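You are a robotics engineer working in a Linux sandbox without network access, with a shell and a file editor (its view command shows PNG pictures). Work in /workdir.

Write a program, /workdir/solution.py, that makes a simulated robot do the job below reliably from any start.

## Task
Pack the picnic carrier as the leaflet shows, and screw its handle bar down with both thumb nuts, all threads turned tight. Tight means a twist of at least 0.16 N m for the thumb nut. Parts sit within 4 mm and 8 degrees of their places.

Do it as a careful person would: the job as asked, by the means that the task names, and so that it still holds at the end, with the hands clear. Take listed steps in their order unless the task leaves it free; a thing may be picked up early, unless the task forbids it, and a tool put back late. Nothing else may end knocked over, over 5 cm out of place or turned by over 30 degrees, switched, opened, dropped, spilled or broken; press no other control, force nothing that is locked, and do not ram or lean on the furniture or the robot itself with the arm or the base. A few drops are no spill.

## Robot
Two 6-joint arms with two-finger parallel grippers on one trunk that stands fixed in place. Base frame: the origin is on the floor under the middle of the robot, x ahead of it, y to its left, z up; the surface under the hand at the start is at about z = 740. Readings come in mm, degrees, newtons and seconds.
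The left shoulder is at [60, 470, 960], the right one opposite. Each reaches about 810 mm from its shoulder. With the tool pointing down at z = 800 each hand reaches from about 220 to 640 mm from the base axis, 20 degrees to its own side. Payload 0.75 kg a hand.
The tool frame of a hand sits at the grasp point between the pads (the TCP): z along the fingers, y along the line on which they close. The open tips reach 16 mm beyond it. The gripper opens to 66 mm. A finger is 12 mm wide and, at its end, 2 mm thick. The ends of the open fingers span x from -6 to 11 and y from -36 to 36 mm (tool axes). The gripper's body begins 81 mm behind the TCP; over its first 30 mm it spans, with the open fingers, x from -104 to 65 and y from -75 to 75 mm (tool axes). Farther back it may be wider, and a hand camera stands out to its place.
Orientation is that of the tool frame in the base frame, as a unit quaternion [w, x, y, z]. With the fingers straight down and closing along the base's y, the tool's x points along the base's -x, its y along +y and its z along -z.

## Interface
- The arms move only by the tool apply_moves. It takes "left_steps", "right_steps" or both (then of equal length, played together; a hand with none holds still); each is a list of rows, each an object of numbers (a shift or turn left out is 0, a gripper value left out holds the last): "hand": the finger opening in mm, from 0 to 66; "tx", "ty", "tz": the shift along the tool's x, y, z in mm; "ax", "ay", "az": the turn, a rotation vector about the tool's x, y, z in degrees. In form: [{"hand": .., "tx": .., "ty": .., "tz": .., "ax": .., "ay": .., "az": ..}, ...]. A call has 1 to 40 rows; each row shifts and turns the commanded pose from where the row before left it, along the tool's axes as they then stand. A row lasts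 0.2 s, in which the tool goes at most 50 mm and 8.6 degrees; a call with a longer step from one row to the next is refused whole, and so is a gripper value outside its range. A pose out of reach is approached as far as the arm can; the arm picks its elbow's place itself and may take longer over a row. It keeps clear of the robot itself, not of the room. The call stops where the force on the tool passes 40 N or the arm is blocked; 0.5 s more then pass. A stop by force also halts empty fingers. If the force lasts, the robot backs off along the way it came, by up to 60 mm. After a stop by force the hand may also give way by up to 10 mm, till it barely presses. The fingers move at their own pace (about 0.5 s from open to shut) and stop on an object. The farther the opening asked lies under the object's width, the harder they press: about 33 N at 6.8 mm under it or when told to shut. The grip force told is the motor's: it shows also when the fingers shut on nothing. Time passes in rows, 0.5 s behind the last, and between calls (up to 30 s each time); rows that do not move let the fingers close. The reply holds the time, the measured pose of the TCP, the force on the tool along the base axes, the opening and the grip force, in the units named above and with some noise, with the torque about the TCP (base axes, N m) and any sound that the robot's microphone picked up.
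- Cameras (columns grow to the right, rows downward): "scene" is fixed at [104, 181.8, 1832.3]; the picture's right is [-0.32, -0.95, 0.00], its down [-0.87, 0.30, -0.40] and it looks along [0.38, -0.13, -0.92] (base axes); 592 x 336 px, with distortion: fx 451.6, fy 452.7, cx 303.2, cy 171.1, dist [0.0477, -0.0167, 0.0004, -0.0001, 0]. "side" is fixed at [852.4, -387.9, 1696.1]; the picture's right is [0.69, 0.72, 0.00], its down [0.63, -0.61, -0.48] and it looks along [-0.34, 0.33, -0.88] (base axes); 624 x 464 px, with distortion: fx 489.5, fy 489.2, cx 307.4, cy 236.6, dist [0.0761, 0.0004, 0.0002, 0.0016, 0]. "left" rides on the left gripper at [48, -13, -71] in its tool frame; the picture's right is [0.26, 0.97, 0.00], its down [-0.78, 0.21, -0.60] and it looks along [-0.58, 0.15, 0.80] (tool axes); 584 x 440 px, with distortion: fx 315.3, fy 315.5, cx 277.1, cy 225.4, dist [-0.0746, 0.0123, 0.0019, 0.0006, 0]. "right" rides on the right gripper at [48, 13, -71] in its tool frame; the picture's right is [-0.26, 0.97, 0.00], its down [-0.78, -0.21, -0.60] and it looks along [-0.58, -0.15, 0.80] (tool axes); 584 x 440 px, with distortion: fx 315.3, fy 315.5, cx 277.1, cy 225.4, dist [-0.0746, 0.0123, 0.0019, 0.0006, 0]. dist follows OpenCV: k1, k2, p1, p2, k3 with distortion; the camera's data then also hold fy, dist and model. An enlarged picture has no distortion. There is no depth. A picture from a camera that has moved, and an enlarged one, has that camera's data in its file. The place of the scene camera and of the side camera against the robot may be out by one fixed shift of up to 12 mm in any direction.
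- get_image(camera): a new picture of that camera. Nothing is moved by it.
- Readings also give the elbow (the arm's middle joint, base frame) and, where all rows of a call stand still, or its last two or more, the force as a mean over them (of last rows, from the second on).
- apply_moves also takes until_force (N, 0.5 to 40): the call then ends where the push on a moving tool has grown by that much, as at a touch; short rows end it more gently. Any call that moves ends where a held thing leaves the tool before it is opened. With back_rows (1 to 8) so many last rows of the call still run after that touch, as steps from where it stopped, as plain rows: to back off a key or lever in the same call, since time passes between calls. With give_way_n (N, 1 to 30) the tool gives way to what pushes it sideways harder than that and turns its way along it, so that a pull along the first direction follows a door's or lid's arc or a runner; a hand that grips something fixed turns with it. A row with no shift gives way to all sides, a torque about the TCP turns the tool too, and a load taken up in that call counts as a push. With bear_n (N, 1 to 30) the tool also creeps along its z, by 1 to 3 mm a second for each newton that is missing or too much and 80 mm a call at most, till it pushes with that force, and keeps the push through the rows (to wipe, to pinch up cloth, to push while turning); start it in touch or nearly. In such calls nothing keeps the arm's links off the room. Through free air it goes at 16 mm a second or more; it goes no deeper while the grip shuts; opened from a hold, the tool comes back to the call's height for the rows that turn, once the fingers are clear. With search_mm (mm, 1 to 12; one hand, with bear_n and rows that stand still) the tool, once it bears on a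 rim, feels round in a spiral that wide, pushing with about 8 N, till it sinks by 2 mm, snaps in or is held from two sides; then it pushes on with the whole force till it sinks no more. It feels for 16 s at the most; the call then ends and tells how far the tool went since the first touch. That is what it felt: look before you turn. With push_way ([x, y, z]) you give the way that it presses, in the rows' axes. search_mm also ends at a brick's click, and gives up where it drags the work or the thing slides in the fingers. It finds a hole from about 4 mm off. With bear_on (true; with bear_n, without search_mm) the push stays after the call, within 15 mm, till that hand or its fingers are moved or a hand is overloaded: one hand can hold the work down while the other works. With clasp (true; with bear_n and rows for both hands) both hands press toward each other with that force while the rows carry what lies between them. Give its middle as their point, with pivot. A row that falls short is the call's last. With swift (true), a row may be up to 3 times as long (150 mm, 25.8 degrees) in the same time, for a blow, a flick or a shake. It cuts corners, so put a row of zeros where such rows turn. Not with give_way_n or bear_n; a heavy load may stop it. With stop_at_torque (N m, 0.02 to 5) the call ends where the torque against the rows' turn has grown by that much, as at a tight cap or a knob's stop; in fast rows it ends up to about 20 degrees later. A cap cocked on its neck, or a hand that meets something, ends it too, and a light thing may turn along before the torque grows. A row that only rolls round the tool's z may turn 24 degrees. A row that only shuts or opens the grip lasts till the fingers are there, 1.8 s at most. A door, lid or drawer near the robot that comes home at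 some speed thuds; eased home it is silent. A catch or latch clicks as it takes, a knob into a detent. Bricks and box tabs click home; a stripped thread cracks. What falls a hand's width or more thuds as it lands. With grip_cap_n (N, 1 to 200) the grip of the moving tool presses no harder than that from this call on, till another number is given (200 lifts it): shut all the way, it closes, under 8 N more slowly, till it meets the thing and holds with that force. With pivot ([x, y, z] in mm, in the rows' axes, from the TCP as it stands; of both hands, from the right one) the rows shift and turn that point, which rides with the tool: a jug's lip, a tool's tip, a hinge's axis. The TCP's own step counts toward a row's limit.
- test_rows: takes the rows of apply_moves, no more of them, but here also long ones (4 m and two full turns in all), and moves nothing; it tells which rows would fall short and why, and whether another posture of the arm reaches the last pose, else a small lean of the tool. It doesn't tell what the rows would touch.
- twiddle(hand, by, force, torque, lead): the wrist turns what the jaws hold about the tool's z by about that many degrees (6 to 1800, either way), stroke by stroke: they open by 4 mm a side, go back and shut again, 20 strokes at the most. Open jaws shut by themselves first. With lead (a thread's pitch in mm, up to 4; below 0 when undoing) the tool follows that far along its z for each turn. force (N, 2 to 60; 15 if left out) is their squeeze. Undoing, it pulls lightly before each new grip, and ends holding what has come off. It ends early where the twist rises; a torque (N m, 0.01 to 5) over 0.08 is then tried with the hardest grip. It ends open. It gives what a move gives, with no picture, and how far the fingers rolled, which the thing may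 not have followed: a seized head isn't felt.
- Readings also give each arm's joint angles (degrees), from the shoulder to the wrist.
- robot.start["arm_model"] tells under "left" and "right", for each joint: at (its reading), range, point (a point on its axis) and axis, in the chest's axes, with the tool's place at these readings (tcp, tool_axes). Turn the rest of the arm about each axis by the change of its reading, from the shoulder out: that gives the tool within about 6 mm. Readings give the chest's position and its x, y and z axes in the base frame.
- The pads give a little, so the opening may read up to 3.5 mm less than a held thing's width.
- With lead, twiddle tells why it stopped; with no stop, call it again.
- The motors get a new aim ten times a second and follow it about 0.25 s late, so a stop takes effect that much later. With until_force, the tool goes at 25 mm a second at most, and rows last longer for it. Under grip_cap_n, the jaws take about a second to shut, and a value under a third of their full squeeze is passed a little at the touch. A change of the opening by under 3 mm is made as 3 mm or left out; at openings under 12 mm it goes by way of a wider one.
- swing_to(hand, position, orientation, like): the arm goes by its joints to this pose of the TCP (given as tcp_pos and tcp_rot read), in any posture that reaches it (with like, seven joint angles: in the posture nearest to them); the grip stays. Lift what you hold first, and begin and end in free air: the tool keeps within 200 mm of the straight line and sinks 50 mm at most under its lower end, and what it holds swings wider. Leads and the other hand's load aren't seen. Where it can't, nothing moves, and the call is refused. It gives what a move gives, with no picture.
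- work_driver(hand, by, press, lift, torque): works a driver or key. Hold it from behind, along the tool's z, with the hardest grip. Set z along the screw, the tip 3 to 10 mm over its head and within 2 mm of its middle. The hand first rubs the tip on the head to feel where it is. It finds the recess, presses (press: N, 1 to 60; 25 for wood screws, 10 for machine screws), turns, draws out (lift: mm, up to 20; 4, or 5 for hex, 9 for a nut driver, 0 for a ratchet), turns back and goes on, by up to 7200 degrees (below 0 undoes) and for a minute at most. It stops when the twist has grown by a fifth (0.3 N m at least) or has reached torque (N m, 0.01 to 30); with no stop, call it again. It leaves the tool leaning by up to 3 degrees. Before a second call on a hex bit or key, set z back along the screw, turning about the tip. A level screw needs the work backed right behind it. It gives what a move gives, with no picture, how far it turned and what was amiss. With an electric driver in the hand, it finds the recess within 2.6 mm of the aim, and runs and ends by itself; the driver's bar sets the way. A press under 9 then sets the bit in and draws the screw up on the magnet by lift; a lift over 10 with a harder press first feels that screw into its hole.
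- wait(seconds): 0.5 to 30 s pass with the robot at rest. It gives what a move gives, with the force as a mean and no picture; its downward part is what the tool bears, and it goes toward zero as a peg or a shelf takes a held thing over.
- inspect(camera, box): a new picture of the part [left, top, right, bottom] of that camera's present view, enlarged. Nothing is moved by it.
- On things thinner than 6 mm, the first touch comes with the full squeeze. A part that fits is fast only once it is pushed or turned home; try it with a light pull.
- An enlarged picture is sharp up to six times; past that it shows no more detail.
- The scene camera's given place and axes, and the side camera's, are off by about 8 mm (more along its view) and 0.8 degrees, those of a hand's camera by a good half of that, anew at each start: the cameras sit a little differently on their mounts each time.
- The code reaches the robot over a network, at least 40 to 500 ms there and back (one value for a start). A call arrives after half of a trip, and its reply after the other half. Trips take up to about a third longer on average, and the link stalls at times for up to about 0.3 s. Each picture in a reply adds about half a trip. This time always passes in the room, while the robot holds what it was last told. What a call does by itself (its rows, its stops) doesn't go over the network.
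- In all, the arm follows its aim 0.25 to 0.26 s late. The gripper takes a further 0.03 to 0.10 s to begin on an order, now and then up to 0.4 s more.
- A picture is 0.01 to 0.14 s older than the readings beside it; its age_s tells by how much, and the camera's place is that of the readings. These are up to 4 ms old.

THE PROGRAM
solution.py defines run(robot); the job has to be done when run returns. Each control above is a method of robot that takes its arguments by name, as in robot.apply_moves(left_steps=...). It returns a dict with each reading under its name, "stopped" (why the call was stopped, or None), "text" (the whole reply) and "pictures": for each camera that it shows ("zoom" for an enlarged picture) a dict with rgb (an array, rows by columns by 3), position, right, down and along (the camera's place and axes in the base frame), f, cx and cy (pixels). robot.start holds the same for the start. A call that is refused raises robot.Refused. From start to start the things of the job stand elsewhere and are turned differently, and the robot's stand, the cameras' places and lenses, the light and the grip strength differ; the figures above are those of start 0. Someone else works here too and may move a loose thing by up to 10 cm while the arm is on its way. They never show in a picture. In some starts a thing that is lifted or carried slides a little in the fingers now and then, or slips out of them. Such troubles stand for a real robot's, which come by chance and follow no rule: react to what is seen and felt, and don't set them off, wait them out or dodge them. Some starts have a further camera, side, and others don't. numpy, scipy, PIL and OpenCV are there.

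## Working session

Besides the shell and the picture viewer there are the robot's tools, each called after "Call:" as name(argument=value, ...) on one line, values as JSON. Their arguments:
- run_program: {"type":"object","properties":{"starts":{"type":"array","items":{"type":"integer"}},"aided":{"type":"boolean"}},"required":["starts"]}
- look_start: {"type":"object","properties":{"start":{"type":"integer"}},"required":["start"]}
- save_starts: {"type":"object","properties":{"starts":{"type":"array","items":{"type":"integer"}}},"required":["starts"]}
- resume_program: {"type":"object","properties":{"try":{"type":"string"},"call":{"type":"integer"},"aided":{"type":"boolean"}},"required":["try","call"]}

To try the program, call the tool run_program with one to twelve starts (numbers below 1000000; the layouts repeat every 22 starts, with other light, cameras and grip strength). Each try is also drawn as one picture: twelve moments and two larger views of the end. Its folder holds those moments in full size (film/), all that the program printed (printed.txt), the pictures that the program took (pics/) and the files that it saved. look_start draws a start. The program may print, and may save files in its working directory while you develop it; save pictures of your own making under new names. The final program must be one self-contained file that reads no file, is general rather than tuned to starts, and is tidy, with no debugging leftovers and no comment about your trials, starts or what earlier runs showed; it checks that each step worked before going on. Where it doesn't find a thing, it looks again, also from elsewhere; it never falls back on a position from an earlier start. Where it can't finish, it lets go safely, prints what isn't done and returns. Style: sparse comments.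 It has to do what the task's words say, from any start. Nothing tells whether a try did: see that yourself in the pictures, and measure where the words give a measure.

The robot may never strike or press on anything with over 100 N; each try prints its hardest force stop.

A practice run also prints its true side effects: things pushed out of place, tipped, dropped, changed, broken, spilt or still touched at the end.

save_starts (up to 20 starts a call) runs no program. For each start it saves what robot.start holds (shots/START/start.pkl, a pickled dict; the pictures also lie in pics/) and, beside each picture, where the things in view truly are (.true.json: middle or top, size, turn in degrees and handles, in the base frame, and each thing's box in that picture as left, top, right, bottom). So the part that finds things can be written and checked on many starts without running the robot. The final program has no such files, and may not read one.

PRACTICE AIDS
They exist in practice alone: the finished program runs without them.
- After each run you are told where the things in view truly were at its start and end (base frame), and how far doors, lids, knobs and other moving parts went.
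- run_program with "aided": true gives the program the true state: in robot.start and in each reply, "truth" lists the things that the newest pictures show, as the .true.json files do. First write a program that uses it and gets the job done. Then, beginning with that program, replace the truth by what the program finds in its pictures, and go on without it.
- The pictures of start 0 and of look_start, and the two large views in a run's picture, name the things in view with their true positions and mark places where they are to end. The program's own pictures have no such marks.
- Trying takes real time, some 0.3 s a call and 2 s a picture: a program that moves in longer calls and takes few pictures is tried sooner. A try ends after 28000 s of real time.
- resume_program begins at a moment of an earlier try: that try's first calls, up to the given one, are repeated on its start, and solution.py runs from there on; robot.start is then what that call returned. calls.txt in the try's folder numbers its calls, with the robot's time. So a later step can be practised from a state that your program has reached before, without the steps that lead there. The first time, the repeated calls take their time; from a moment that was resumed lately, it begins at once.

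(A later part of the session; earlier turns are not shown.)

```bash
cd /workdir && sed -n 900,1330p solution.py
```

```text
    return q[arm.reaches(q) & (q[:, 2] > 30) & (np.abs(q[:, 3]) < 45) & (np.abs(q[:, 5]) < 145) & (T[:, 2, 2] < -0.8)
             & (T[:, 2, 3] > 985) & (T[:, 0, 3] < 560)]


def telling_views(arm, F, count):
    """The vantages over the frame at F that tell most about the arm's errors."""
    postures, gains = vantages(arm, put(F, 30 * Z)), []
    for q in postures:
        T, steps = arm.fk(q), 1e-3 * np.eye(6)
        M = inv(T) @ F
        mounts = np.array([T @ nudged(np.eye(4), step) @ M for step in steps])
        J = np.c_[1e3 * offset(arm.fk(q + steps) @ M, F).T, 1e3 * offset(mounts, F).T, np.eye(6)[:, [0, 1, 5]]]
        gains.append(J.T @ np.diag(1 / np.square([0.6, 0.6, 0.8, 0.15, 0.15, 0.15])) @ J)
    known, chosen = np.diag(1 / np.r_[ARM_DOUBT[:6], [0.6] * 3, [0.4] * 3, 50, 50, 20] ** 2), []
    for _ in range(min(count, len(postures))):
        k = np.linalg.slogdet(known + np.array(gains))[1].argmax()
        known += gains[k]
        chosen.append(postures[k])
    return sorted(chosen, key=lambda q: q[5])


def find_mount(arm, views):
    """Where the camera sits on the hand, from the fingers' outlines. Returns the fit."""
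    sights = []
    for view in views:
        alone = copy.copy(view)
        alone.T, alone.bodies = arm.told_eye, []
        sights.append((alone, Tips(view.gap)))
    right, down, along = arm.told_eye[:3, :3].T
    starts = [start for view, shape in sights[:3] for depth in (-6, 0, 6)
              for start in slide(view, shape, pose(along * depth), 13, np.array([right, down]))]
    fits = [Fit(sights, start, MOUNT_DOUBT, np.eye(4), (16, 12, 8, 5, 3, 2, 2))
            for _, start in sorted(starts, key=lambda s: -s[0])[:3]]
    return max(fits, key=lambda fit: fit.score)


class Calibration:
    """Joint zeros and camera mounts that make all sightings of things on the table agree."""

    def __init__(self, arms):
        self.arms, self.sights, self.places = arms, [], {}
        self.mounts = {arm: (np.eye(4), np.diag(1 / MOUNT_DOUBT ** 2)) for arm in arms}
        self.x = np.zeros((len(arms), 18))

    def set_mount(self, arm, fit):
        floor = np.diag(np.square([0.2, 0.2, 0.2, 0.05, 0.05, 0.05]))
        self.mounts[arm] = fit.T, np.linalg.inv(np.linalg.inv(fit.information + np.diag(1 / MOUNT_DOUBT ** 2)) + floor)
        self.apply()

    def add(self, arm, view, fit, key):
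        floor = np.diag(np.square([0.5, 0.5, 0.5, 0.12, 0.12, 0.12]))
        weight = np.linalg.inv(np.linalg.inv(fit.information + 1e-3 * np.eye(6)) + floor)
        self.sights.append((arm, view.joints, inv(view.T) @ fit.T, weight, key))
        self.places.setdefault(key, level((*fit.T[:2, 3], TABLE), yaw_of(fit.T)))

    def errors(self, arm, x):
        """Joint zeros, the arm's foot and the camera's mount."""
        return (x[:6].copy(), nudged(pose(arm.shoulder), x[6:12]) @ pose(-arm.shoulder),
                inv(nudged(self.mounts[arm][0], x[12:])) @ arm.told_eye)

    def apply(self):
        for arm, x in zip(self.arms, self.x):
            arm.zero, arm.base, arm.eye = self.errors(arm, x)

    def solve(self):
        keys, n = list(self.places), self.x.size
        for _ in range(3):
            H, g = np.eye(n + 3 * len(keys)) * 1e-6, np.zeros(n + 3 * len(keys))
            for i, (arm, x) in enumerate(zip(self.arms, self.x)):
                own = slice(18 * i, 18 * i + 18)
                H[own, own] = block_diag(np.diag(1 / ARM_DOUBT ** 2), self.mounts[arm][1])
                g[own] = -H[own, own] @ x
                zeros, bases, eyes = map(np.array, zip(*(self.errors(arm, x + d) for d in 1e-3 * np.eye(19, 18, -1))))
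                for _, q, seen, weight, key in (s for s in self.sights if s[0] is arm):
                    miss = offset(bases @ arm.fk(q + zeros) @ eyes @ seen, self.places[key])
                    J = np.c_[(miss[1:] - miss[0]).T * 1e3, -np.eye(6)[:, [0, 1, 5]]]
                    weight = weight / (1 + miss[0] @ weight @ miss[0] / 25)
                    at = np.r_[np.arange(18) + 18 * i, np.arange(3) + n + 3 * keys.index(key)]
                    H[np.ix_(at, at)] += J.T @ weight @ J
                    g[at] -= J.T @ weight @ miss[0]
            step = np.linalg.solve(H, g)
            self.x += step[:n].reshape(self.x.shape)
            for key, (dx, dy, da) in zip(keys, step[n:].reshape(-1, 3)):
                self.places[key] = nudged(self.places[key], np.array([dx, dy, 0, 0, 0, da]))
        self.apply()


HAND = [box(-31, 25, -75, 75, -104, -65), box(25, 67, -25, 25, -92, -66), box(-105, -25, -27, 27, -140, -84),
        box(-30, 30, -30, 30, -230, -104)]
FOREARM = box(-35, 35, -35, 35, 0, 330)
TRUNK = np.mgrid[130:191:20, -640:641:8, 842:843].reshape(3, -1).T


def bodies_of(arm):
    F, T = (arm.base @ link for link in arm.links(arm.q + arm.zero))
    return [(finger_shape(arm.gap), T, 1.0), (Shape(HAND), T, 2.0), (Shape([FOREARM]), F, 5.0)]


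def shadow(P):
    """Points round the outline that P has from above."""
    rim = P[ConvexHull(P[:, :2]).vertices] * [1, 1, 0]
    return np.vstack([np.linspace(a, b, int(norm(b - a) / 20) + 1, False) for a, b in zip(rim, np.roll(rim, 1, 0))])


class Thing:
    """T is its pose on the table, held its pose in the hand, seat its pose in the carrier. Once shaken, it may have fallen over."""

    def __init__(self, name, T=None):
        self.name, self.kind, self.T = name, name.split()[-1], T
        self.shape = SHAPES[self.kind]
        self.held = self.grip = self.seat = self.crown_of = None
        self.hull, self.not_at = Block(self.shape.corners), []
        self.lost, self.shaken, self.tight = T is None, False, False
        self.marks = {colour: np.array(P, float) for colour, P in MARKS[name].items()}
        self.radius, self.height = norm(self.shape.corners[:, :2], axis=1).max(), self.shape.corners[:, 2].max()
        self.footprint = shadow(self.shape.corners)

    def lose(self):
        self.lost = self.shaken = True

    @property
    def state(self):
        return 'fallen ' + self.kind if tilt_of(self.T) > 45 else self.kind

    def holds(self, p, margin=8.0):
        return (self.hull.planes @ np.r_[put(inv(self.T), p), 1]).max() < margin

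    @property
    def crown(self):
        """Points all over what shows from above."""
        if self.crown_of is None or np.abs(self.crown_of - self.T).max() > 0.01:
            corners, back = put(self.T, self.shape.corners), inv(self.T)
            low, high = corners.min(0), corners.max(0)
            step = 6 if (high - low).max() < 300 else 15
            sky = np.mgrid[low[0]:high[0]:step, low[1]:high[1]:step, high[2] + 1:high[2] + 2].reshape(3, -1).T
            drop = self.shape.hit(put(back, sky), np.tile(-back[:3, 2], (len(sky), 1)), 0)
            edges = put(self.T, self.shape.edges(put(back, self.T[:3, 3] + 1e4 * Z), step / 2)[0])
            points = np.vstack([edges, sky[drop < 1e4] - drop[drop < 1e4, None] * Z])
            points = points[np.argsort(-points[:, 2])]
            self.crown_points = points[np.unique(np.round(points[:, :2] / 3), axis=0, return_index=True)[1]]
            self.crown_of = self.T.copy()
        return self.crown_points


def rise_over(blocks, T, points, margin):
    """How far the blocks at T have to rise to pass over the points."""
    rise, back = 0.0, inv(T)
    for block in blocks:
        corners = put(T, block.corners)
        low, high = corners.min(0) - margin, corners.max(0) + margin
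        near = points[(points > low).all(1) & (points[:, 0] < high[0]) & (points[:, 1] < high[1])]
        if len(near):
            enter, leave = block.span(put(back, near), -back[None, :3, 2], margin)
            rise = max(rise, leave[enter < leave].max(initial=0))
    return rise


def rise_of_hand(T, gap, points, margin):
    return max(rise_over(finger_shape(round(gap)).solids, T, points, margin), rise_over(HAND, T, points, margin + 3))


def over_table(blocks, T):
    return min((block.corners @ T[2, :3]).min() for block in blocks) + T[2, 3] - TABLE


def rise_of(arm, q, gap, points, margin, load=None):
    F, T = (arm.base @ link for link in arm.links(q + arm.zero))
    rise = max(rise_of_hand(T, gap, points, margin), rise_over([FOREARM], F, points, margin + 10))
    if load is None:
        return rise
    return max(rise, rise_over([load.hull], T @ load.held, points, margin), margin - over_table([load.hull], T @ load.held))


def tightness(T, gap, points):
    """The cost of the hand coming straight down to T among the points."""
    if over_table(HAND, T) < 8 or over_table(finger_shape(round(gap)).solids, T) < 1.5:
        return np.inf
    for margin, cost in ((1.5, np.inf), (3, 7), (4.5, 3), (7, 1.2), (10, 0.4)):
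        if rise_of_hand(T, gap, points, margin):
            return cost
    return 0.0


def strain(arm, T):
    """How awkward the postures for the tool poses T are."""
    q = arm.joints(T)
    over = np.stack([(45 - q[..., 2]) / 12, np.abs(q[..., 3]) / 45, (np.abs(q[..., 5]) - 110) / 35, (q[..., 4] - 110) / 10,
                     (30 - q[..., 4]) / 10, (q[..., 2] - 140) / 10])
    return np.where(arm.reaches(q), np.square(np.maximum(over, 0)).sum(0), np.inf)


class Grip:
    """A way to hold a thing: G is the tool's pose in the thing's axes; the fingers close along the bearing."""

    def __init__(self, point, bearing, tilt, width, room=20, cost=0.0, pad=(3, 0, 10), cant=0.0, ease=1):
        R = spin(2, bearing - 90.0) @ spin(0, cant) @ spin(1, 180.0 + tilt)
        self.G, self.pad, self.tilt, self.width = pose(point - R @ pad, R), np.array(pad, float), np.hypot(tilt, cant), width
        self.opening, self.cost = min(width + room, 66), cost + (self.tilt / 20 / ease) ** 2


# To turn a part upright: its width, and where along its axis it is held from its top's side and from its foot's.
RIGHTING = {'fallen flask': (44, 55, 45), 'fallen shaker': (28, 45, 30), 'fallen cup': (40.5, 13, 10), 'fallen nut': (27, 10, 7.3)}
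# To push a flat part over from its side: where the fingertips start, before its foot, aside and above the table.
PUSHES = {'bar': (42, 80, 20), 'tier': (70, 0, 92), 'divider': (55, 0, 25)}


@functools.lru_cache(None)
def grips_on(kind):
    """Rows of grips that differ only by the thing's symmetry."""
    tilts = (0, 10, -10, 20, -20, 30, -30, 42, -42, 54, -54)

    def around(step, point, width, tilts=tilts, start=0, span=360, **options):
        return [[Grip(spin(2, float(a)) @ point, a + start, tilt, width, **options) for a in range(0, span, step)] for tilt in tilts]

    if kind in RIGHTING:
        width, *heights = RIGHTING[kind]
        rows = [row for tilt in (42, 48, 54, 70, 90, 110, 132, 138)
                for row in around(15, (0, 0, heights[tilt > 90]), width, (tilt, -tilt), room=12, pad=(3, 0, 12), ease=3)]
    elif kind == 'frame':
        rows = [[Grip((5.5, 0, 18 + abs(tilt) / 16), a, tilt, 5.3)] for a in (0, 180) for tilt in tilts]
        rows += [[Grip((x, 0, 152), a, tilt, 10.8, cost=6)] for x in (POST, -POST) for a in (0, 180) for tilt in tilts]
    elif kind == 'tier':
        rows = around(90, (52.55, 0, 30), 4.8) + around(90, (52.55, 0, 30), 4.8, start=180)
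    elif kind == 'divider':
        rows = around(90, (0, 22, 22), 3.9, room=16) + around(90, (0, 22, 22), 3.9, start=180, room=16)
    elif kind == 'lid':
        rows = [row for start in (0, 30, 60) for row in around(90, (0, 0, 20), 23, start=start)]
    elif kind == 'bar':
        rows = around(180, (0, 0, 41), 10.8, start=90)
        rows += [row for cant in (15, -15, 30, -30) for row in around(180, (0, 0, 42.5), 10.8, tilts[:5], 90, cost=3, cant=cant)]
    elif kind == 'shaker':
        rows = around(15, (0, 0, 64), 28) + around(15, (0, 0, 76.5), 8.6, (-14,), room=12, cost=1, pad=(3, 0, 13))
    elif kind == 'nut':
        rows = around(15, (0, 0, 9.5), 27, (0,), pad=(0.5, 0, 10)) + around(15, (0, 0, 10.5), 27, tilts[1:])
    else:
        rows = around(15, (0, 0, 103), 25) if kind == 'flask' else around(15, (0, 0, 14), 41)
    return np.array(rows)


def of_grips(kind, name):
    return np.array([[getattr(grip, name) for grip in row] for row in grips_on(kind)])


def strains(arms, kind, poses):
    """The costs of all grips on a thing at the poses, by pose, arm, row and grip. A lying thing is best taken by its sides."""
    G = of_grips(kind, 'G')
    costs = np.full((len(poses), len(arms), *G.shape[:2]), np.inf)
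    for k in range(0, len(poses), 200):
        some = poses[k:k + 200, None, None]
        T = some @ G
        cant = np.abs(T[..., 2, 1]) * (np.abs(some[..., 2, 2]) < 0.5)
        fine = (T[..., 2, 2] < -0.55) & (cant < 0.55)
        for a, arm in enumerate(arms):
            costs[k:k + 200, a][fine] = strain(arm, T[fine]) + 40 * cant[fine] ** 2
    return costs


def fitting_costs(arms, kind):
    """Things are fitted best with the hand upright, a nut only so, and a tier with the camera outside its wall."""
    tilt, aside = of_grips(kind, 'tilt'), np.linalg.inv(of_grips(kind, 'G'))[..., 1, 3]
    blind = np.array([(kind == 'tier') & (aside * arm.eye[1, 3] > 0) for arm in arms])
    return np.where(tilt > (0 if kind == 'nut' else 30), np.inf, (tilt / 14) ** 2) + 15 * blind


class Reach:
    """The costs of the grips on a thing at some poses. Obstacles are looked at only when a grip is about to be chosen."""

    def __init__(self, arms, kind, poses, points, fitting=False):
        self.arms, self.kind, self.points, self.fitting = arms, kind, points, fitting
        self.poses = np.reshape(poses, (-1, 4, 4))
        self.costs = strains(arms, kind, self.poses) + (fitting_costs(arms, kind) if fitting else 0)
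        self.cost, self.grips = self.costs.min(3), {}

    def add(self, costs):
        """Add a cost for each pose."""
        self.costs += costs[:, None, None, None]
        self.cost = self.costs.min(3)

    def resolve(self, n, a, row):
        """Find the best grip of a row. True if that was done before."""
        if (n, a, row) in self.grips:
            return True
        arm, costs, best = self.arms[a], self.costs[n, a, row], (np.inf, None)
        for k in np.argsort(costs):
            grip = grips_on(self.kind)[row, k]
            if costs[k] >= best[0]:
                break
            T = self.poses[n] @ grip.G
            cost = costs[k] + tightness(T, grip.width + RELEASE if self.fitting else grip.opening, self.points)
            if cost < best[0] and not rise_over([FOREARM], arm.base @ arm.links(arm.joints(T))[0], self.points, 15):
                best = cost, grip
        self.cost[n, a, row], self.grips[n, a, row] = best
        return False

    def taking_costs(self):
        """By arm and row, at the first pose."""
        for a, row in np.ndindex(self.cost.shape[1:]):
            self.resolve(0, a, row)
        return self.cost[0] + of_grips(self.kind, 'cost')[:, 0]


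Transfer = collections.namedtuple('Transfer', 'cost stops arm take leave T')


def relay(source, target, betweens=(), stop_cost=0.0, least=0):
    """The first of the cheapest transfers from source to target. The thing may stop at the poses between, the last stop's first."""
    taking = of_grips(source.kind, 'cost')[:, 0]
    while True:
        onward, from_stop = [target.cost.min(0, initial=np.inf)], []
        for between in betweens:
            from_stop.append(between.cost + taking + onward[-1] + stop_cost[:, None, None])
            onward.append((between.cost + from_stop[-1].min((1, 2), keepdims=True)).min(0, initial=np.inf))
        totals = source.cost[0] + taking + np.array(onward)
        totals[:least] = np.inf
        stops, a, row = np.unravel_index(totals.argmin(), totals.shape)
        if totals.min() == np.inf:
            return Transfer(np.inf, *[None] * 5)
        chain = [(source, 0, a, row)]
        for between, costs in list(zip(betweens, from_stop))[:stops][::-1]:
            n = (between.cost[:, a, row] + costs.min((1, 2))).argmin()
            chain.append((between, n, a, row))
            a, row = np.unravel_index(costs[n].argmin(), costs[n].shape)
            chain.append((between, n, a, row))
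        chain.append((target, target.cost[:, a, row].argmin(), a, row))
        if all([reach.resolve(*at) for reach, *at in chain]):
            (_, *start), (reach, *end) = chain[:2]
            return Transfer(totals.min(), stops, source.arms[start[1]], source.grips[tuple(start)], reach.grips[tuple(end)],
                            reach.poses[end[0]])


def free_spots(thing, desk, points, keep_off, stance=np.eye(4)):
    """Poses on the desk where the thing could rest, and the cost of putting it down there."""
    spots = np.array([level(p, yaw) for p in grid(np.maximum(desk[0] + 15, (275, -560)), np.minimum(desk[1], (640, 560)), 30)
                      for yaw in range(0, (thing.shape.period or 1) if stance[2, 2] > 0.5 else 360, 30)])
    rim = shadow(put(stance, thing.hull.corners))[:, :2]
    rims = spots[:, None, :2, 3] + np.vstack([rim, rim / 2]) @ np.swapaxes(spots[:, :2, :2], 1, 2)
    room, away = (cKDTree(P[:, :2]).query(rims)[0].min(1) for P in (points, keep_off))
    good = (room > 18) & (away > elbow_room(thing) + 12) & ((rims > desk[0]) & (rims < desk[1])).all((1, 2))
    return spots[good] @ stance, REGRIP + 3 * np.maximum(1 - room[good] / 60, 0)


def elbow_room(thing):
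    """How far from the carrier a loose thing has to stand."""
    return 50 if thing.height > 60 else 15


def slide_path(A, B, count):
    yaw = wrap(yaw_of(B) - yaw_of(A))
    return np.array([level(A[:3, 3] + s * (B - A)[:3, 3], yaw_of(A) + s * yaw) for s in np.linspace(0, 1, count)])


def in_the_way(paths, thing):
    """Whether the frame, moved along the paths, would touch the thing or end too near it."""
    P = (put(thing.T, thing.footprint)[:, :2] - paths[..., None, :2, 3]) @ paths[..., :2, :2]
    gaps = norm(np.maximum(np.abs(P) - [127, 68], 0), axis=-1).min(-1)
    return (gaps.min(-1) < np.clip(gaps[..., 0] - 1, 1, 12)) | (gaps[..., -1] < elbow_room(thing))


@functools.lru_cache(None)
def carrier_before(name):
    """Points over the carrier, in the frame's axes, as it is when this part's turn comes."""
    done = itertools.takewhile(lambda step: step[0] != name, STEPS)
    return np.vstack([Thing('frame', pose()).crown] + [Thing(part, pose(seat)).crown for part, seats in done for seat in seats])


def taking_costs(arms, part, things):
    points = np.vstack([TRUNK] + [thing.crown for thing in things if thing is not part])
    return Reach(arms, part.state, part.T, points).taking_costs()


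def choose_station(arms, desk, frame, things):
    """Where the frame stands best for the whole job, counting the work of getting it there."""
    places = [level(p, yaw) for p in grid((max(desk[0, 0] + 55, 340), -120), (500, 170), 20) for yaw in range(0, 360, 15)]
    places = np.array([frame.T] + [T for T in places if put(T, frame.footprint)[:, 0].min() > desk[0, 0] - 15])
    paths = np.array([slide_path(frame.T, T, 13) for T in places])
    moves = offset(places, frame.T)
    total = norm(moves[:, :2], axis=1) / 80 + np.abs(moves[:, 5]) / 50 + 4 * (np.arange(len(places)) > 0)
    takes = {thing: taking_costs(arms, thing, [frame] + things) for thing in things if thing.name in dict(STEPS)}
    for name, seats in STEPS:
        parts, costs = [thing for thing in things if thing.name == name], {}
        kind, carrier = parts[0].kind, carrier_before(name) + Z * TABLE
        regrips = REGRIP * (1 + (1 - np.eye(2)) * (1.6 if kind == 'nut' else 0.6))
        for seat in seats:
            T, extra = pose(seat + Z * FITS[kind].early), fitting_costs(arms, kind)
            for row, k in np.argwhere(extra[0] < np.inf):
                grip = grips_on(kind)[row, k]
                extra[:, row, k] += tightness(shifted(T, Z * TABLE) @ grip.G, grip.width + RELEASE, carrier)
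            leave = (strains(arms, kind, places @ T) + extra).min(3)
            for part in parts:
                take = takes[part] if takes[part].min() < np.inf else taking_costs(arms, part, []) + REGRIP
                twice = (take.min(1).clip(0, 40)[:, None] + regrips + leave.min(2)[:, None]).min((1, 2))
                costs[part, seat] = np.where(in_the_way(paths, part), twice + 1, np.minimum((take + leave).min((1, 2)), twice))
        total += np.min([sum(costs[pair] for pair in zip(order, seats)) for order in itertools.permutations(parts)], 0)
    if total.min() == np.inf:
        raise Trouble('there is no place where the hands could reach all of the carrier')
    hemmed = [part for part in takes if takes[part].min() == np.inf > taking_costs(arms, part, []).min()]
    best = places[np.argsort(total)[:min(200, (total < np.inf).sum())]]
    return next((T for T in best if all(taking_costs(arms, part, [Thing('frame', T)]).min() < np.inf for part in hemmed)), best[0])


def within_reach(arm, T):
    """Joint positions for the tool poses. Where the hand would fall short, it leans outwards about the foot of its load."""
    q, axis = arm.joints(T), unit(np.cross(T[:, :3, 3] - arm.shoulder, Z))
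    foot = pose(arm.load.held[:3, 3]) if arm.load else np.eye(4)
    for lean in np.arange(1, 50, 1.0):
        short = (q[:, 2] < arm.LOW[2]) | (q[:, 4] > arm.HIGH[4])
        if not short.any():
            break
        leaning = T[short] @ foot
        leaning[:, :3, :3] = turn(lean * axis[short]) @ leaning[:, :3, :3]
        q[short] = arm.joints(leaning @ inv(foot))
    return q


def route(arm, goal, points, gap, margin=18.0):
    """Joint positions that lead up, over all the points and down to the joint position goal."""
    start, ends = arm.q, [arm.T, arm.tool(goal)]
    count = int(np.abs(goal - start).max() / 4 + norm((ends[1] - ends[0])[:2, 3]) / 20) + 2
    across = arm.tool(np.linspace(start, goal, count))
    across[:, 2, 3] = np.linspace(ends[0][2, 3], ends[1][2, 3], count)
    slope = 25 * np.abs(np.subtract.outer(np.arange(count), np.arange(count))).clip(1) - 25
    for _ in range(4):
        rises = np.array([rise_of(arm, q, gap, points, margin, arm.load) for q in within_reach(arm, across)])
        if rises.max() < 2:
            break
        across[:, 2, 3] = (across[:, 2, 3] + rises - slope).max(1)
    legs = [np.linspace(a, b, int(abs(a[2, 3] - b[2, 3]) / 10) + 2) for a, b in ((ends[0], across[0]), (across[-1], ends[1]))]
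    return within_reach(arm, np.concatenate([legs[0], across, legs[1]]))


def timed(arm, path, speed):
```

```bash
cd /workdir && cat src/g_cell.py
```

```text
class Cell:
    """The arms, the things, and how they are found and moved about."""

    def __init__(self, robot):
        self.robot = robot
        self.arms = [Arm(robot, side) for side in ('left', 'right')]
        for arm in self.arms:
            arm.both = self.arms
        self.frame, self.leaflet = Thing('frame'), Thing('leaflet')
        self.parts = [Thing(name) for name, seats in STEPS for _ in seats]
        self.calibration, self.desk = Calibration(self.arms), DESK
        self.cameras = {name: View(picture) for name, picture in robot.start['pictures'].items() if name in ('scene', 'side')}

    def things(self, *but):
        return [thing for thing in [self.frame, self.leaflet] + self.parts if thing.T is not None and thing not in but]

    def points(self, *but):
        return np.vstack([TRUNK] + [thing.crown for thing in self.things(*but) if not thing.lost])

    def packed(self):
        return [part for part in self.parts if part.seat is not None]

    def carrier(self):
        return Group([(self.frame.shape, np.eye(4))] + [(part.shape, part.seat) for part in self.packed()])

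    def set_frame(self, T):
        self.frame.T = T
        for part in self.packed():
            part.T = T @ part.seat

    def travel(self, arm, T, gap=None, speed=200.0, margin=18.0):
        for other in self.arms:
            if other is not arm and not other.parked:
                self.park(other)
        self.go(arm, within_reach(arm, T[None])[0], gap, speed, margin)
        arm.restate()

    def go(self, arm, q, gap=None, speed=200.0, margin=18.0):
        path = route(arm, q, self.points(arm.load), max(gap or 0, arm.gap), margin)
        arm.follow(timed(arm, path, speed), gap)

    def park(self, arm):
        """Rest the hand by the robot, where it hides least from the scene camera."""
        side, desk = np.sign(arm.shoulder[1]), grid((250, -600), (700, 600), 25)
        rests = [pose((80, side * 225, 1130), spin(2, roll - side * 85.0) @ spin(1, 180.0)) for roll in (0, 50, -50, 100, -100)]
        rest = max(rests, key=lambda T: self.cameras['scene'].unhidden(desk, [(Shape(HAND), T, 10.0)]).sum())
        self.go(arm, arm.joints(rest), None if arm.load else 66, 300.0, 30.0)
        arm.parked = True

    def park_both(self):
        for arm in self.arms:
            if not arm.parked:
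                self.park(arm)

    def furnish(self, view, *but):
        """The view with the known things in it."""
        view = copy.copy(view)
        view.bodies = view.bodies + [(thing.shape, thing.T, 1.0) for thing in self.things(*but) if not thing.lost
                                     and view.inside(view.pixels(put(thing.T, thing.hull.corners)), -60).any()]
        return view

    def fixed_view(self, camera, box=None):
        view = photograph(self.robot, camera, box)
        view.T, view.bodies = self.cameras[camera].T, [body for arm in self.arms for body in bodies_of(arm)]
        return view

    def register(self, views, doubt):
        """Correct the pose that the views share, so that they show the carrier where it is known to be."""
        sights = [(self.furnish(view, self.frame, *self.packed()), self.carrier()) for view in views]
        start = locate(*sights[0], self.frame.T, 35, doubt, (-1.5, 0, 1.5)).T if doubt[0] > 10 else self.frame.T
        fit = Fit(sights, start, doubt, self.frame.T, WIDE)
        trace('register', fit.score, fit.count, offset(fit.T, self.frame.T), show='reg', view=sights[0][0], items=[(sights[0][1], fit.T)]) #D
        if fit.score > 0.3:
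            for view in views:
                view.T = self.frame.T @ inv(fit.T) @ view.T
        return fit.score > 0.3

    def overview(self, camera):
        """The table in nine enlarged pictures."""
        self.park_both()
        wide = self.fixed_view(camera)
        box = wide.box_round(np.vstack([grid(*DESK, 20), grid(*DESK, 20) + 120 * Z]))
        size = (box[2:] - box[:2]) * 0.36
        corners = [box[:2] + (box[2:] - box[:2] - size) * [i, j] for i in (0, 0.5, 1) for j in (0, 0.5, 1)]
        view = mosaic(wide, [self.fixed_view(camera, np.r_[corner, corner + size]) for corner in corners])
        if self.calibration.sights and not self.frame.lost:
            self.register([view], np.array([20, 20, 10, 0.6, 0.6, 0.7]))
            self.cameras[camera].T = view.T
        return view

    def outlooks(self, near):
        """Ever more views of the table: the fixed cameras', then the hands'."""
        for camera in sorted(self.cameras):
            yield self.overview(camera)
        for target in [near] + sorted(grid((350, -450), (650, 500), 180), key=lambda p: norm(p - near)):
            arm = self.arms[int(target[1] < 0)]
            postures = vantages(arm, target)
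            if len(postures):
                self.travel(arm, arm.tool(postures[strain(arm, arm.tool(postures)).argmin()]), 66)
                yield arm.look()

    def close_views(self, thing, T):
        """Enlarged hand views of the thing at T, from three sides."""
        middle, views = put(T, Z * thing.height / 2), []
        arm = self.arms[int(middle[1] < 0)]
        tools = arm.tool(vantages(arm, middle))
        ways = unit((tools @ arm.eye)[:, :3, 3] - middle)
        others = Group([(other.shape, other.T) for other in self.things(thing) if not other.lost])
        cost = strain(arm, tools) / 20 + 0.5 * (others.hit(middle + 0 * ways, ways, 3) < np.inf)
        apart = np.full(len(ways), 0.7)
        for _ in range(min(3, len(ways))):
            k = (apart - cost).argmax()
            apart = np.minimum(apart, norm(ways - ways[k], axis=1))
            self.travel(arm, tools[k], 66)
            views.append(arm.look(arm.look().box_round(middle + np.r_[np.eye(3), -np.eye(3)] * (thing.radius + 60))))
        return views

    def is_twin(self, thing, T):
        middle = Z * thing.height / 2
        return any(norm(put(other.T, middle) - put(T, middle)) < other.radius + 8
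                   for other in self.things(thing) if other.name == thing.name and not other.lost)

    def may_stand(self, thing, T):
        """Whether the pose is new: not that of the thing's twin, not found empty before, not on the table within something else."""
        if self.is_twin(thing, T) or any(norm(T[:3, 3] - p) < 12 for p in thing.not_at):
            return False
        foot = np.r_[put(T, Z * thing.height / 2)[:2], TABLE + 8]
        return not (aground(thing.kind, T) and any(other.holds(foot) for other in self.things(thing) if not other.lost))

    def ground(self, thing, spots):
        """The heights at which the thing would be held up over the spots."""
        points, reach = self.points(thing), 0.6 * min(thing.radius, 77)
        return [points[near, 2].max(initial=TABLE) for near in cKDTree(points[:, :2]).query_ball_point(spots[:, :2], reach)]

    def on_table(self, finder, thing, area, doubt, yaws=None):
        """The thing's best fit on the table, or None."""
        fit = finder.find(thing, *area, doubt, yaws, lambda T: self.may_stand(thing, resting(thing.kind, T)))
        if fit:
            eye, T = finder.view.T[:3, 3], resting(thing.kind, fit.T)
            ray = fit.T[:3, 3] - eye
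            fit.T = pose(eye + ray * (T[2, 3] - eye[2]) / ray[2], T[:3, :3])
        return fit

    def study(self, thing, T):
        """The merit and the pose of the thing near T, as close views agree on it."""
        finders, p, starts = [Finder(self.furnish(view, thing)) for view in self.close_views(thing, T)], T[:3, 3], [T]
        for finder in finders:
            for fit in finder.adrift(thing, p - 50, p + 50, functools.partial(self.ground, thing))[:4]:
                starts += [shifted(fit.T, k * unit(fit.T[:3, 3] - finder.view.T[:3, 3])) for k in (-15, 0, 15)]
        fits = [consensus(finders, thing, start) for start in starts]
        best = max((fit for fit in fits if not self.is_twin(thing, fit[1])), key=lambda fit: fit[0], default=(0, T))
        merit, T = jiggled(finders, thing, *best)
        for finder in finders: trace('  study', thing.name, merit, T[:3, 3], tilt_of(T), show='study', view=finder.view, items=[(thing.shape, T)]) #D
        return merit, resting(thing.kind, T) if aground(thing.kind, T) else T

    def track_down(self, finder, thing, fit):
        """The merit and the pose of a part that may have dropped, given its best fit on the table."""
        p = thing.T[:3, 3]
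        others = finder.adrift(thing, p - 140, p + 140, functools.partial(self.ground, thing))
        fits = [fit] * bool(fit) + [other for other in others if other.merit > 0.2 and self.may_stand(thing, other.T)][:1]
        trace('  leads', [(round(float(f.merit), 2), f.T[:3, 3].round().tolist(), round(tilt_of(f.T))) for f in fits]) #D
        for lead in sorted(fits, key=lambda lead: -lead.merit):
            if self.may_stand(thing, lead.T):
                merit, T = self.study(thing, lead.T)
                if merit > 0.17:
                    return 1.0, T
                thing.not_at.append(lead.T[:3, 3])
        return 0, None

    def seek(self, finder, view, thing):
        """The merit and the pose of the thing's best likeness in the view."""
        finder.view = self.furnish(view, thing, *self.packed() * (thing is self.frame))
        doubt = np.array([15, 15, 6, 0.5, 0.5, 6])
        if thing is self.frame and self.packed():
            fit = max((locate(finder.view, self.carrier(), shifted(thing.T, (x, y, 0)), 50, doubt, range(-28, 29, 4))
                       for x in (-70, 0, 70) for y in (-70, 0, 70)), key=lambda fit: fit.score * (fit.count > 200))
            return fit.score * (fit.score > 0.4 and fit.count > 200), resting('frame', fit.T)
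        if thing is self.leaflet:
            fit = self.on_table(finder, thing, ((640, -400), (950, 400)), doubt, range(-12, 13, 3))
        else:
            fit = self.on_table(finder, thing, np.clip(self.desk + [[-110], [110]], *DESK), doubt)
        trace('search', thing.name, fit and fit.merit, fit and fit.T[:3, 3], fit and tilt_of(fit.T)) #D
        if thing.shaken and thing in self.parts:
            return self.track_down(finder, thing, fit)
        return (fit.merit, fit.T) if fit else (0, None)

    def search(self, wanted):
        """Find the lost ones of these things. A doubtful likeness counts only when no view shows a better one."""
        missing = sorted((thing for thing in wanted if thing.lost), key=lambda thing: (thing.kind == 'shaker', -thing.radius))
        near = np.r_[next((thing.T[:2, 3] for thing in missing if thing.T is not None), (450, 0)), TABLE]
        doubtful = []
        for view in self.outlooks(near) if missing else ():
            finder = Finder(view)
            for thing in (thing for thing in missing if thing.lost):
                merit, T = self.seek(finder, view, thing)
                if merit > 0.32:
                    thing.T, thing.lost = T, False
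                elif merit:
                    doubtful.append((merit, thing, T))
            trace('searched', show='search', view=view, items=[(t.shape, t.T) for t in self.things() if not t.lost]) #D
            if not any(thing.lost for thing in missing):
                break
        for _, thing, T in sorted(doubtful, key=lambda sighting: -sighting[0]):
            if thing.lost and self.may_stand(thing, T):
                thing.T, thing.lost = T, False
        self.set_frame(self.frame.T)
        for thing in (thing for thing in missing if thing.lost):
            mishap, thing.not_at = Again if thing.not_at else Trouble, []
            raise mishap(f'the {thing.name} is nowhere to be seen')

    def calibrate(self, count):
        """Look at the frame from several sides with each hand."""
        key, doubt = len(self.calibration.places), np.array([20, 20, 20, 5, 5, 5])
        for arm in self.arms:
            views = []
            for k, q in enumerate(telling_views(arm, self.frame.T, count)):
                self.travel(arm, arm.tool(q), (66, 30, 50)[k % 3], 300.0)
                views.append(arm.look())
            if key == 0:
                self.calibration.set_mount(arm, find_mount(arm, views))
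            earlier = list(self.calibration.sights)
            for _ in range(2):
                self.calibration.sights = list(earlier)
                for view in views:
                    F = self.calibration.places.get(key, self.frame.T)
                    fit = Finder(self.furnish(arm.hang(view), self.frame)).find(
                        self.frame, F[:2, 3] - 90, F[:2, 3] + 90, doubt, yaw_of(F) + np.arange(-9, 10, 3))
                    trace('calib', arm.side, fit and fit.score, fit and offset(fit.T, F), quiet=True) #D
                    if fit and fit.score > 0.4:
                        self.calibration.add(arm, view, fit, key)
                        self.calibration.solve()
            trace('calibrated', arm.side, len(self.calibration.sights) - len(earlier), arm.zero, offset(arm.eye, arm.told_eye)[:3], 'res', np.sqrt(np.mean([offset(arm.tool(q) @ arm.eye @ M, self.calibration.places[k]) ** 2 for b, q, M, w, k in self.calibration.sights if b is arm], 0))) #D
            if len(self.calibration.sights) - len(earlier) < count / 2:
                self.frame.lost = True
                raise Again(f'the {arm.side} hand does not see the frame')
        self.set_frame(self.calibration.places[key])

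    def spot(self, view, thing):
        """Find a loose thing in a hand's view, at or near where it was. Returns the score, 0 if that place is out of sight."""
        finder, was, p = Finder(self.furnish(view, thing)), thing.T, thing.T[:3, 3]
        radius, doubt = (10, ON_TABLE) if aground(thing.kind, was) else (5, ADRIFT / 8)
        fit = finder.rate(thing, locate(finder.view, thing.shape, was, radius, doubt), True)
        hidden, least = fit.shown < 0.3, 0.13 if thing.shaken else 0.17
        if fit.merit < 0.45 and not hidden:
            other = self.on_table(finder, thing, (p - 125, p + 125), ON_TABLE)
            if other and other.merit > fit.merit and (other.score > 1.25 * fit.score or fit.merit < least):
                fit = other
        trace('spot', thing.name, fit.merit, fit.score, offset(fit.T, thing.T), fit.shown, show='spot', view=finder.view, items=[(thing.shape, fit.T)]) #D
        if fit.merit < least and hidden:
            return 0
        if fit.merit < least or abs(tilt_of(fit.T) - tilt_of(was)) > 10:
            thing.lose()
            raise Again(f'the {thing.name} is not as it was')
        T = resting(thing.kind, fit.T) if aground(thing.kind, fit.T) else fit.T
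        spun = yaw_of(inv(was) @ T)
        thing.T, thing.lost = T @ level((0, 0, 0), wrap(spun, thing.shape.period or 1e-6) - spun), False
        return fit.score

    def see_carrier(self, arm, view, again=True):
        """Correct the carrier's pose by a hand's view, if that shows enough of it."""
        sight = self.furnish(view, self.frame, *self.packed()), self.carrier()
        doubt = np.array([3, 3, 1.5, 0.3, 0.3, 1.2])
        fit = Fit([sight], self.frame.T, doubt, resting('frame', self.frame.T), WIDE[2:])
        if fit.count < 90:
            trace('  carrier hidden', fit.score, fit.count, offset(fit.T, self.frame.T)) #D
            return
        variances, ways = np.linalg.eigh(fit.doubt[:2, :2])
        if variances[1] > 0.6 ** 2:
            # Edges that all run one way don't tell how far along them the carrier stands.
            firm = block_diag(ways @ np.diag([9, 0.01]) @ ways.T, np.diag(doubt[2:] ** 2))
            fit = Fit([sight], self.frame.T, firm, resting('frame', self.frame.T), WIDE[2:])
        if fit.score < 0.45:
            other = locate(*sight, resting('frame', self.frame.T), 20, doubt * [4, 4, 1, 1, 1, 3], (-4, -2, 0, 2, 4))
            if other.score * min(other.count / fit.count, 1) > max(fit.score + 0.08 + 20 / fit.count, 0.3):
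                fit = other
        trace('  carrier', fit.score, fit.count, offset(fit.T, self.frame.T), show='carrier', view=sight[0], items=[(sight[1], fit.T)]) #D
        if fit.score > 0.2:
            self.set_frame(fit.T)
        elif again:
            self.see_carrier(arm, arm.look(), False)
        else:
            self.frame.lost = True
            raise Again('the carrier is not where it was')

    def see_load(self, arm):
        """Measure how the load sits in the fingers, where it may have slid. Returns the view and the fit."""
        view, load = arm.look(), arm.load
        centred = shifted(load.held, -Y * put(load.held @ load.grip.G, load.grip.pad))
        T, R, pad = view.tool @ centred, view.tool[:3, :3], put(view.tool, load.grip.pad)
        L = block_diag(R, R)
        L[:3, 3:] = np.radians(np.cross(R.T, T[:3, 3] - pad)).T
        sight = self.furnish(view, load), load.shape
        fit = Fit([sight], T, L @ np.diag(np.square([0.8, 0.5, 0.7, 1, 1.2, 1])) @ L.T, None, WIDE)
        # Things swing about the line between the pads; the bar also rolls about its round handle.
        axes, lean = [R[:, 1]] + [T[:3, 0]] * (load.kind == 'bar'), 4 if load.kind in ('shaker', 'bar') else 1.5
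        first, loose = fit, L @ np.diag(np.square([4, 0.7, 4, lean, 4, lean])) @ L.T
        for enough, swings in ((0.62, range(-24, 25, 6)), (0.4, [s * a for a in range(30, 91, 6) for s in (1, -1)])):
            if first.score < enough and first.count > 40:
                swung = [pose(pad, turn(axis * a)) @ pose(-pad) @ T for axis in axes for a in swings]
                slid = [start for S in swung for _, start in slide(*sight, S, 16, R.T[[0, 2]], 2)]
                others = [Fit([sight], start, loose, None, WIDE) for start in swung + slid]
                # Things slide along the fingers rather than across them, and seldom swing.
                pads = pose(load.grip.pad)
                slips = [np.abs(offset(inv(view.tool) @ other.T @ inv(load.held) @ pads, pads)) for other in others]
                better = [other for other, slip in zip(others, slips) if other.count > 0.6 * first.count
                          and other.score > max(fit.score * (1.1 + min(slip[0] / 15 + slip[3] / 100 + slip[4] / 40, 0.35)), 0.36)]
                fit = max(better, key=lambda other: other.count * (other.score - 0.25), default=fit)
        trace('  held', fit.score, fit.count, offset(inv(view.tool) @ fit.T @ load.grip.G @ pose(load.grip.pad), pose(load.grip.pad)), 'gap', arm.gap, show='held', view=sight[0], items=[(load.shape, fit.T)]) #D
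        load.T, load.held = fit.T, inv(view.tool) @ fit.T
        return view, fit

    def take(self, arm, thing, grip):
        was = thing.T
        above = was @ grip.G @ pose((15, 0, -85))
        self.travel(arm, shifted(above, Z * rise_of_hand(above, 66, self.points(), 10)), 66)
        score = self.spot(arm.look(), thing)
        change = offset(thing.T, was)
        if norm(change[:3]) > 8 or norm(change[3:]) > 5:
            raise Again(f'the {thing.name} stands elsewhere')
        tool, up = thing.T @ grip.G, thing.T[:3, 2] if tilt_of(thing.T) < 45 else Z
        self.travel(arm, shifted(tool, 25 * up), grip.opening, 120.0, 3.0)
        arm.settle(shifted(tool, 25 * up), 1.5, grip.pad, 2)
        view = self.furnish(arm.look(), thing)
        fit = Fit([(view, thing.shape)], thing.T, np.array([2, 2, 1, 0.5, 0.5, 1.5]), None, WIDE)
        trace('  near', thing.name, score, fit.score, fit.count, offset(fit.T, thing.T), show='near', view=view, items=[(thing.shape, fit.T)]) #D
        if fit.count > 20 and fit.score < max(0.16, 0.4 * score):
            raise Again(f'the {thing.name} is no longer under the hand')
        if thing.kind in ('shaker', 'frame'):
            arm.move(shifted(tool, 5 * up), 40)
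            arm.settle(shifted(tool, 5 * up), 0.8, grip.pad)
        arm.move(tool, 30, learn=False)
        if arm.T[2, 3] > tool[2, 3] + 8:
            raise Again(f'the fingers met something at the {thing.name}')
        if thing is not self.frame:
            arm.settle(tool, 1.0, grip.pad, 5)
        miss = offset(inv(arm.T) @ tool, np.eye(4))
        arm.fingers(0, grip_cap_n=15 if thing.kind in ('cup', 'nut') else 200)
        arm.fingers(0)
        trace('took', thing.name, arm.side, 'tilt', grip.tilt, 'gap', arm.gap, miss, 'q', arm.q.round()) #D
        if not -4 < arm.gap - grip.width < 2.5 or arm.gap < 1.5:
            raise Again(f'the {thing.name} is not in the fingers')
        arm.load, thing.grip, thing.not_at = thing, grip, []
        thing.held = nudged(np.eye(4), miss * [1, 0, 1, 0, 1, 0]) @ inv(grip.G)

    def let_go(self, arm):
        """Open the fingers a little, draw the hand out upwards and open it wide."""
        arm.load = None
        arm.fingers(min(arm.gap + RELEASE + 1, 66))
        start = arm.T
        rise = max(rise_of_hand(start, 66, self.points(), 8), 60)
        path = within_reach(arm, np.array([shifted(start, Z * up) for up in np.linspace(0, rise, 12)]))
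        arm.follow(timed(arm, path, 80.0))
        arm.fingers(66)

    def put_down(self, arm, T, grip):
        """Stand the load on the table at T, coming with this grip. If it meets something on the way down, it is left there."""
        load = arm.load
        T, held = T @ grip.G @ inv(load.grip.G), load.held
        self.travel(arm, shifted(T, 25 * Z) @ inv(held))
        self.see_load(arm)
        tool = T @ inv(load.held)
        if tilt_of(inv(held) @ load.held) > 10 and strain(arm, tool) + tightness(tool, arm.gap + RELEASE, self.points(load)) > 20:
            raise Again(f'the {load.name} has swung in the fingers')
        with contextlib.suppress(Again):
            arm.move(shifted(tool, 6 * Z), 40)
            arm.move(shifted(tool, -3 * Z), 15, learn=False)
            trace('  down', offset(arm.T @ load.held, T)) #D
            arm.move(arm.T, 15, learn=False)
        load.shaken |= not aground(load.kind, shifted(load.T, -5 * Z))
        self.let_go(arm)
        load.T = resting(load.kind, T)
        self.spot(arm.look(), load)

    def shift(self, thing, transfer):
        self.take(transfer.arm, thing, transfer.take)
        self.put_down(transfer.arm, transfer.T, transfer.leave)

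    def unload(self, arm):
        """Put the load on the nearest free spot that the grip allows, upright if it can, or else as it hangs."""
        load = arm.load
        load.shaken = True
        points, turns = self.points(load), np.array([level((0, 0, 0), a) for a in range(0, 360, load.shape.period or 15)])
        for stance in stances(load.kind) + [touching(load.kind, load.T[:3, :3])]:
            spots, cost = free_spots(load, self.desk, points, self.frame.crown, stance)
            tools = spots[:, None] @ turns @ inv(load.held)
            cost = (cost + norm(spots[:, :2, 3] - load.T[:2, 3], axis=1) / 100)[:, None] + strain(arm, tools)
            cost[tools[..., 2, 2] > -0.4] = np.inf
            for k in np.argsort(cost, None)[:300]:
                tool = tools[np.unravel_index(k, cost.shape)]
                if cost.flat[k] < 25 and tightness(tool, load.grip.width + RELEASE, points) < 1:
                    return self.put_down(arm, tool @ load.held, load.grip)
        raise Trouble(f'there is no room to put the {load.name} down')

    def make_room(self, wanted):
        """Move a loose part that hems the wanted one in, or else the nearest that may. False if there is none to move."""
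        tree, gaps = cKDTree(wanted.crown[:, :2]), {}
        for part in (part for part in self.parts if part.seat is None and part is not wanted):
            frees = taking_costs(self.arms, wanted, self.things(part)).min() < np.inf
            gaps[part] = tree.query(part.crown[:, :2])[0].min() - part.height - 100 * frees
        for part in sorted((part for part in gaps if gaps[part] < 30), key=gaps.get):
            points = self.points(part)
            spots, stop_cost = free_spots(part, self.desk, points, self.frame.crown)
            spots = spots[(stop_cost < REGRIP + 2) & (tree.query(spots[:, :2, 3])[0] > part.radius + part.height + 90)]
            transfer = relay(Reach(self.arms, part.kind, part.T, points), Reach(self.arms, part.kind, spots, points))
            if transfer.arm:
                self.shift(part, transfer)
                return True
        return False

    def advance(self, part, transfer):
        if transfer.arm:
            self.shift(part, transfer)
        elif not self.make_room(part):
            raise Trouble(f'no grip takes the {part.name} where it is')

    def topple(self, part):
        """Push a flat part that stands on its side over onto its foot."""
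        (ahead, aside, up), axis = PUSHES[part.kind], part.T[:3, 2]
        ground = level(part.T[:3, 3] - stances(part.kind)[1][:3, 3], np.degrees(np.arctan2(axis[1], axis[0])))
        pushes = []
        for arm, y, bearing, tilt in itertools.product(self.arms, {aside, -aside}, range(0, 360, 45), (0, 20, -20, 35, -35)):
            grips = [Grip((x, y, up), bearing, tilt, 0, pad=(3, 0, 16)) for x in (ahead, ahead - 65)]
            start, end = (ground @ grip.G for grip in grips)
            cost = grips[0].cost + strain(arm, np.array([start, end])).max()
            if cost < 15:
                cost += tightness(start, 0, self.points()) + tightness(end, 0, self.points(part))
                pushes.append((cost, arm, start, end))
        cost, arm, start, end = min(pushes, key=lambda push: push[0], default=(np.inf, None, None, None))
        trace('topple', part.name, cost, part.T[:3, 3], tilt_of(part.T)) #D
        if cost == np.inf:
            return self.advance(part, Transfer(cost, *[None] * 5))
        self.travel(arm, shifted(start, Z * rise_of_hand(start, 66, self.points(), 10)), 0)
        arm.move(start, 40)
        arm.settle(start, 2.0, tries=3)
        arm.move(end, 25, learn=False)
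        self.let_go(arm)
        part.lose()
        self.search([part])

    def put_right(self, part):
        """Stand a part that has dropped on the bare table again, turning it upright a quarter turn at a time."""
        for _ in range(8):
            fallen = bool(tilt_of(part.T) > 45)
            if not fallen and aground(part.kind, part.T):
                return
            if fallen and part.kind in PUSHES:
                self.topple(part)
                continue
            points, kind = self.points(part), part.state
            (spots, cost), (beds, stop_cost) = (free_spots(part, self.desk, points, self.frame.crown, stances(part.kind)[k])
                                                for k in (0, int(fallen)))
            source, target, between = (Reach(self.arms, kind, poses, points) for poses in (part.T, spots, beds))
            target.add(cost - REGRIP + norm(spots[:, :2, 3] - part.T[:2, 3], axis=1) / 150)
            transfer = relay(source, target, [between] * 2, stop_cost)
            trace('put right', part.name, tilt_of(part.T), transfer.cost, transfer.stops, transfer.arm and transfer.take.tilt) #D
            self.advance(part, transfer)
        raise Trouble(f'the {part.name} can not be stood up')

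    def clear_hand(self, arm):
        if arm.load and arm.load is not self.frame:
            arm.move(shifted(arm.T, 25 * Z), 40, learn=False)
        elif arm.load or rise_of_hand(arm.T, 66, self.points(), 5):
            self.let_go(arm)
        arm.sync()
        if arm.load:
            self.unload(arm)

    def recover(self):
        """Get the hands empty and clear, find what is lost and stand up what has fallen."""
        for arm in self.arms:
            if not arm.parked:
                self.clear_hand(arm)
        self.search([self.frame])
        if self.calibration.sights:
            self.search([self.leaflet] + self.parts)
            for part in sorted(self.parts, key=lambda part: -part.T[2, 3]):
                if part.seat is None:
                    self.put_right(part)

    def persist(self, action, *arguments):
        """Do the action, starting it over after each mishap."""
        for attempt in range(12):
            try:
                if attempt:
                    self.recover()
                return action(*arguments)
            except (Again, ValueError, cv2.error, self.robot.Refused) as mishap:
                reason = str(mishap)
                if not isinstance(mishap, Again): traceback.print_exc(file=OUT()); print('BUG', repr(mishap)) #D
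                trace('AGAIN', reason) #D
        raise Trouble(reason)

    def withdraw(self):
        """Put down whatever is held and take the hands away, as far as that can be done."""
        for arm, _ in itertools.product(self.arms, range(3)):
            with contextlib.suppress(Again, Trouble, self.robot.Refused):
                if not arm.parked:
                    self.clear_hand(arm)
                    self.park(arm)
```

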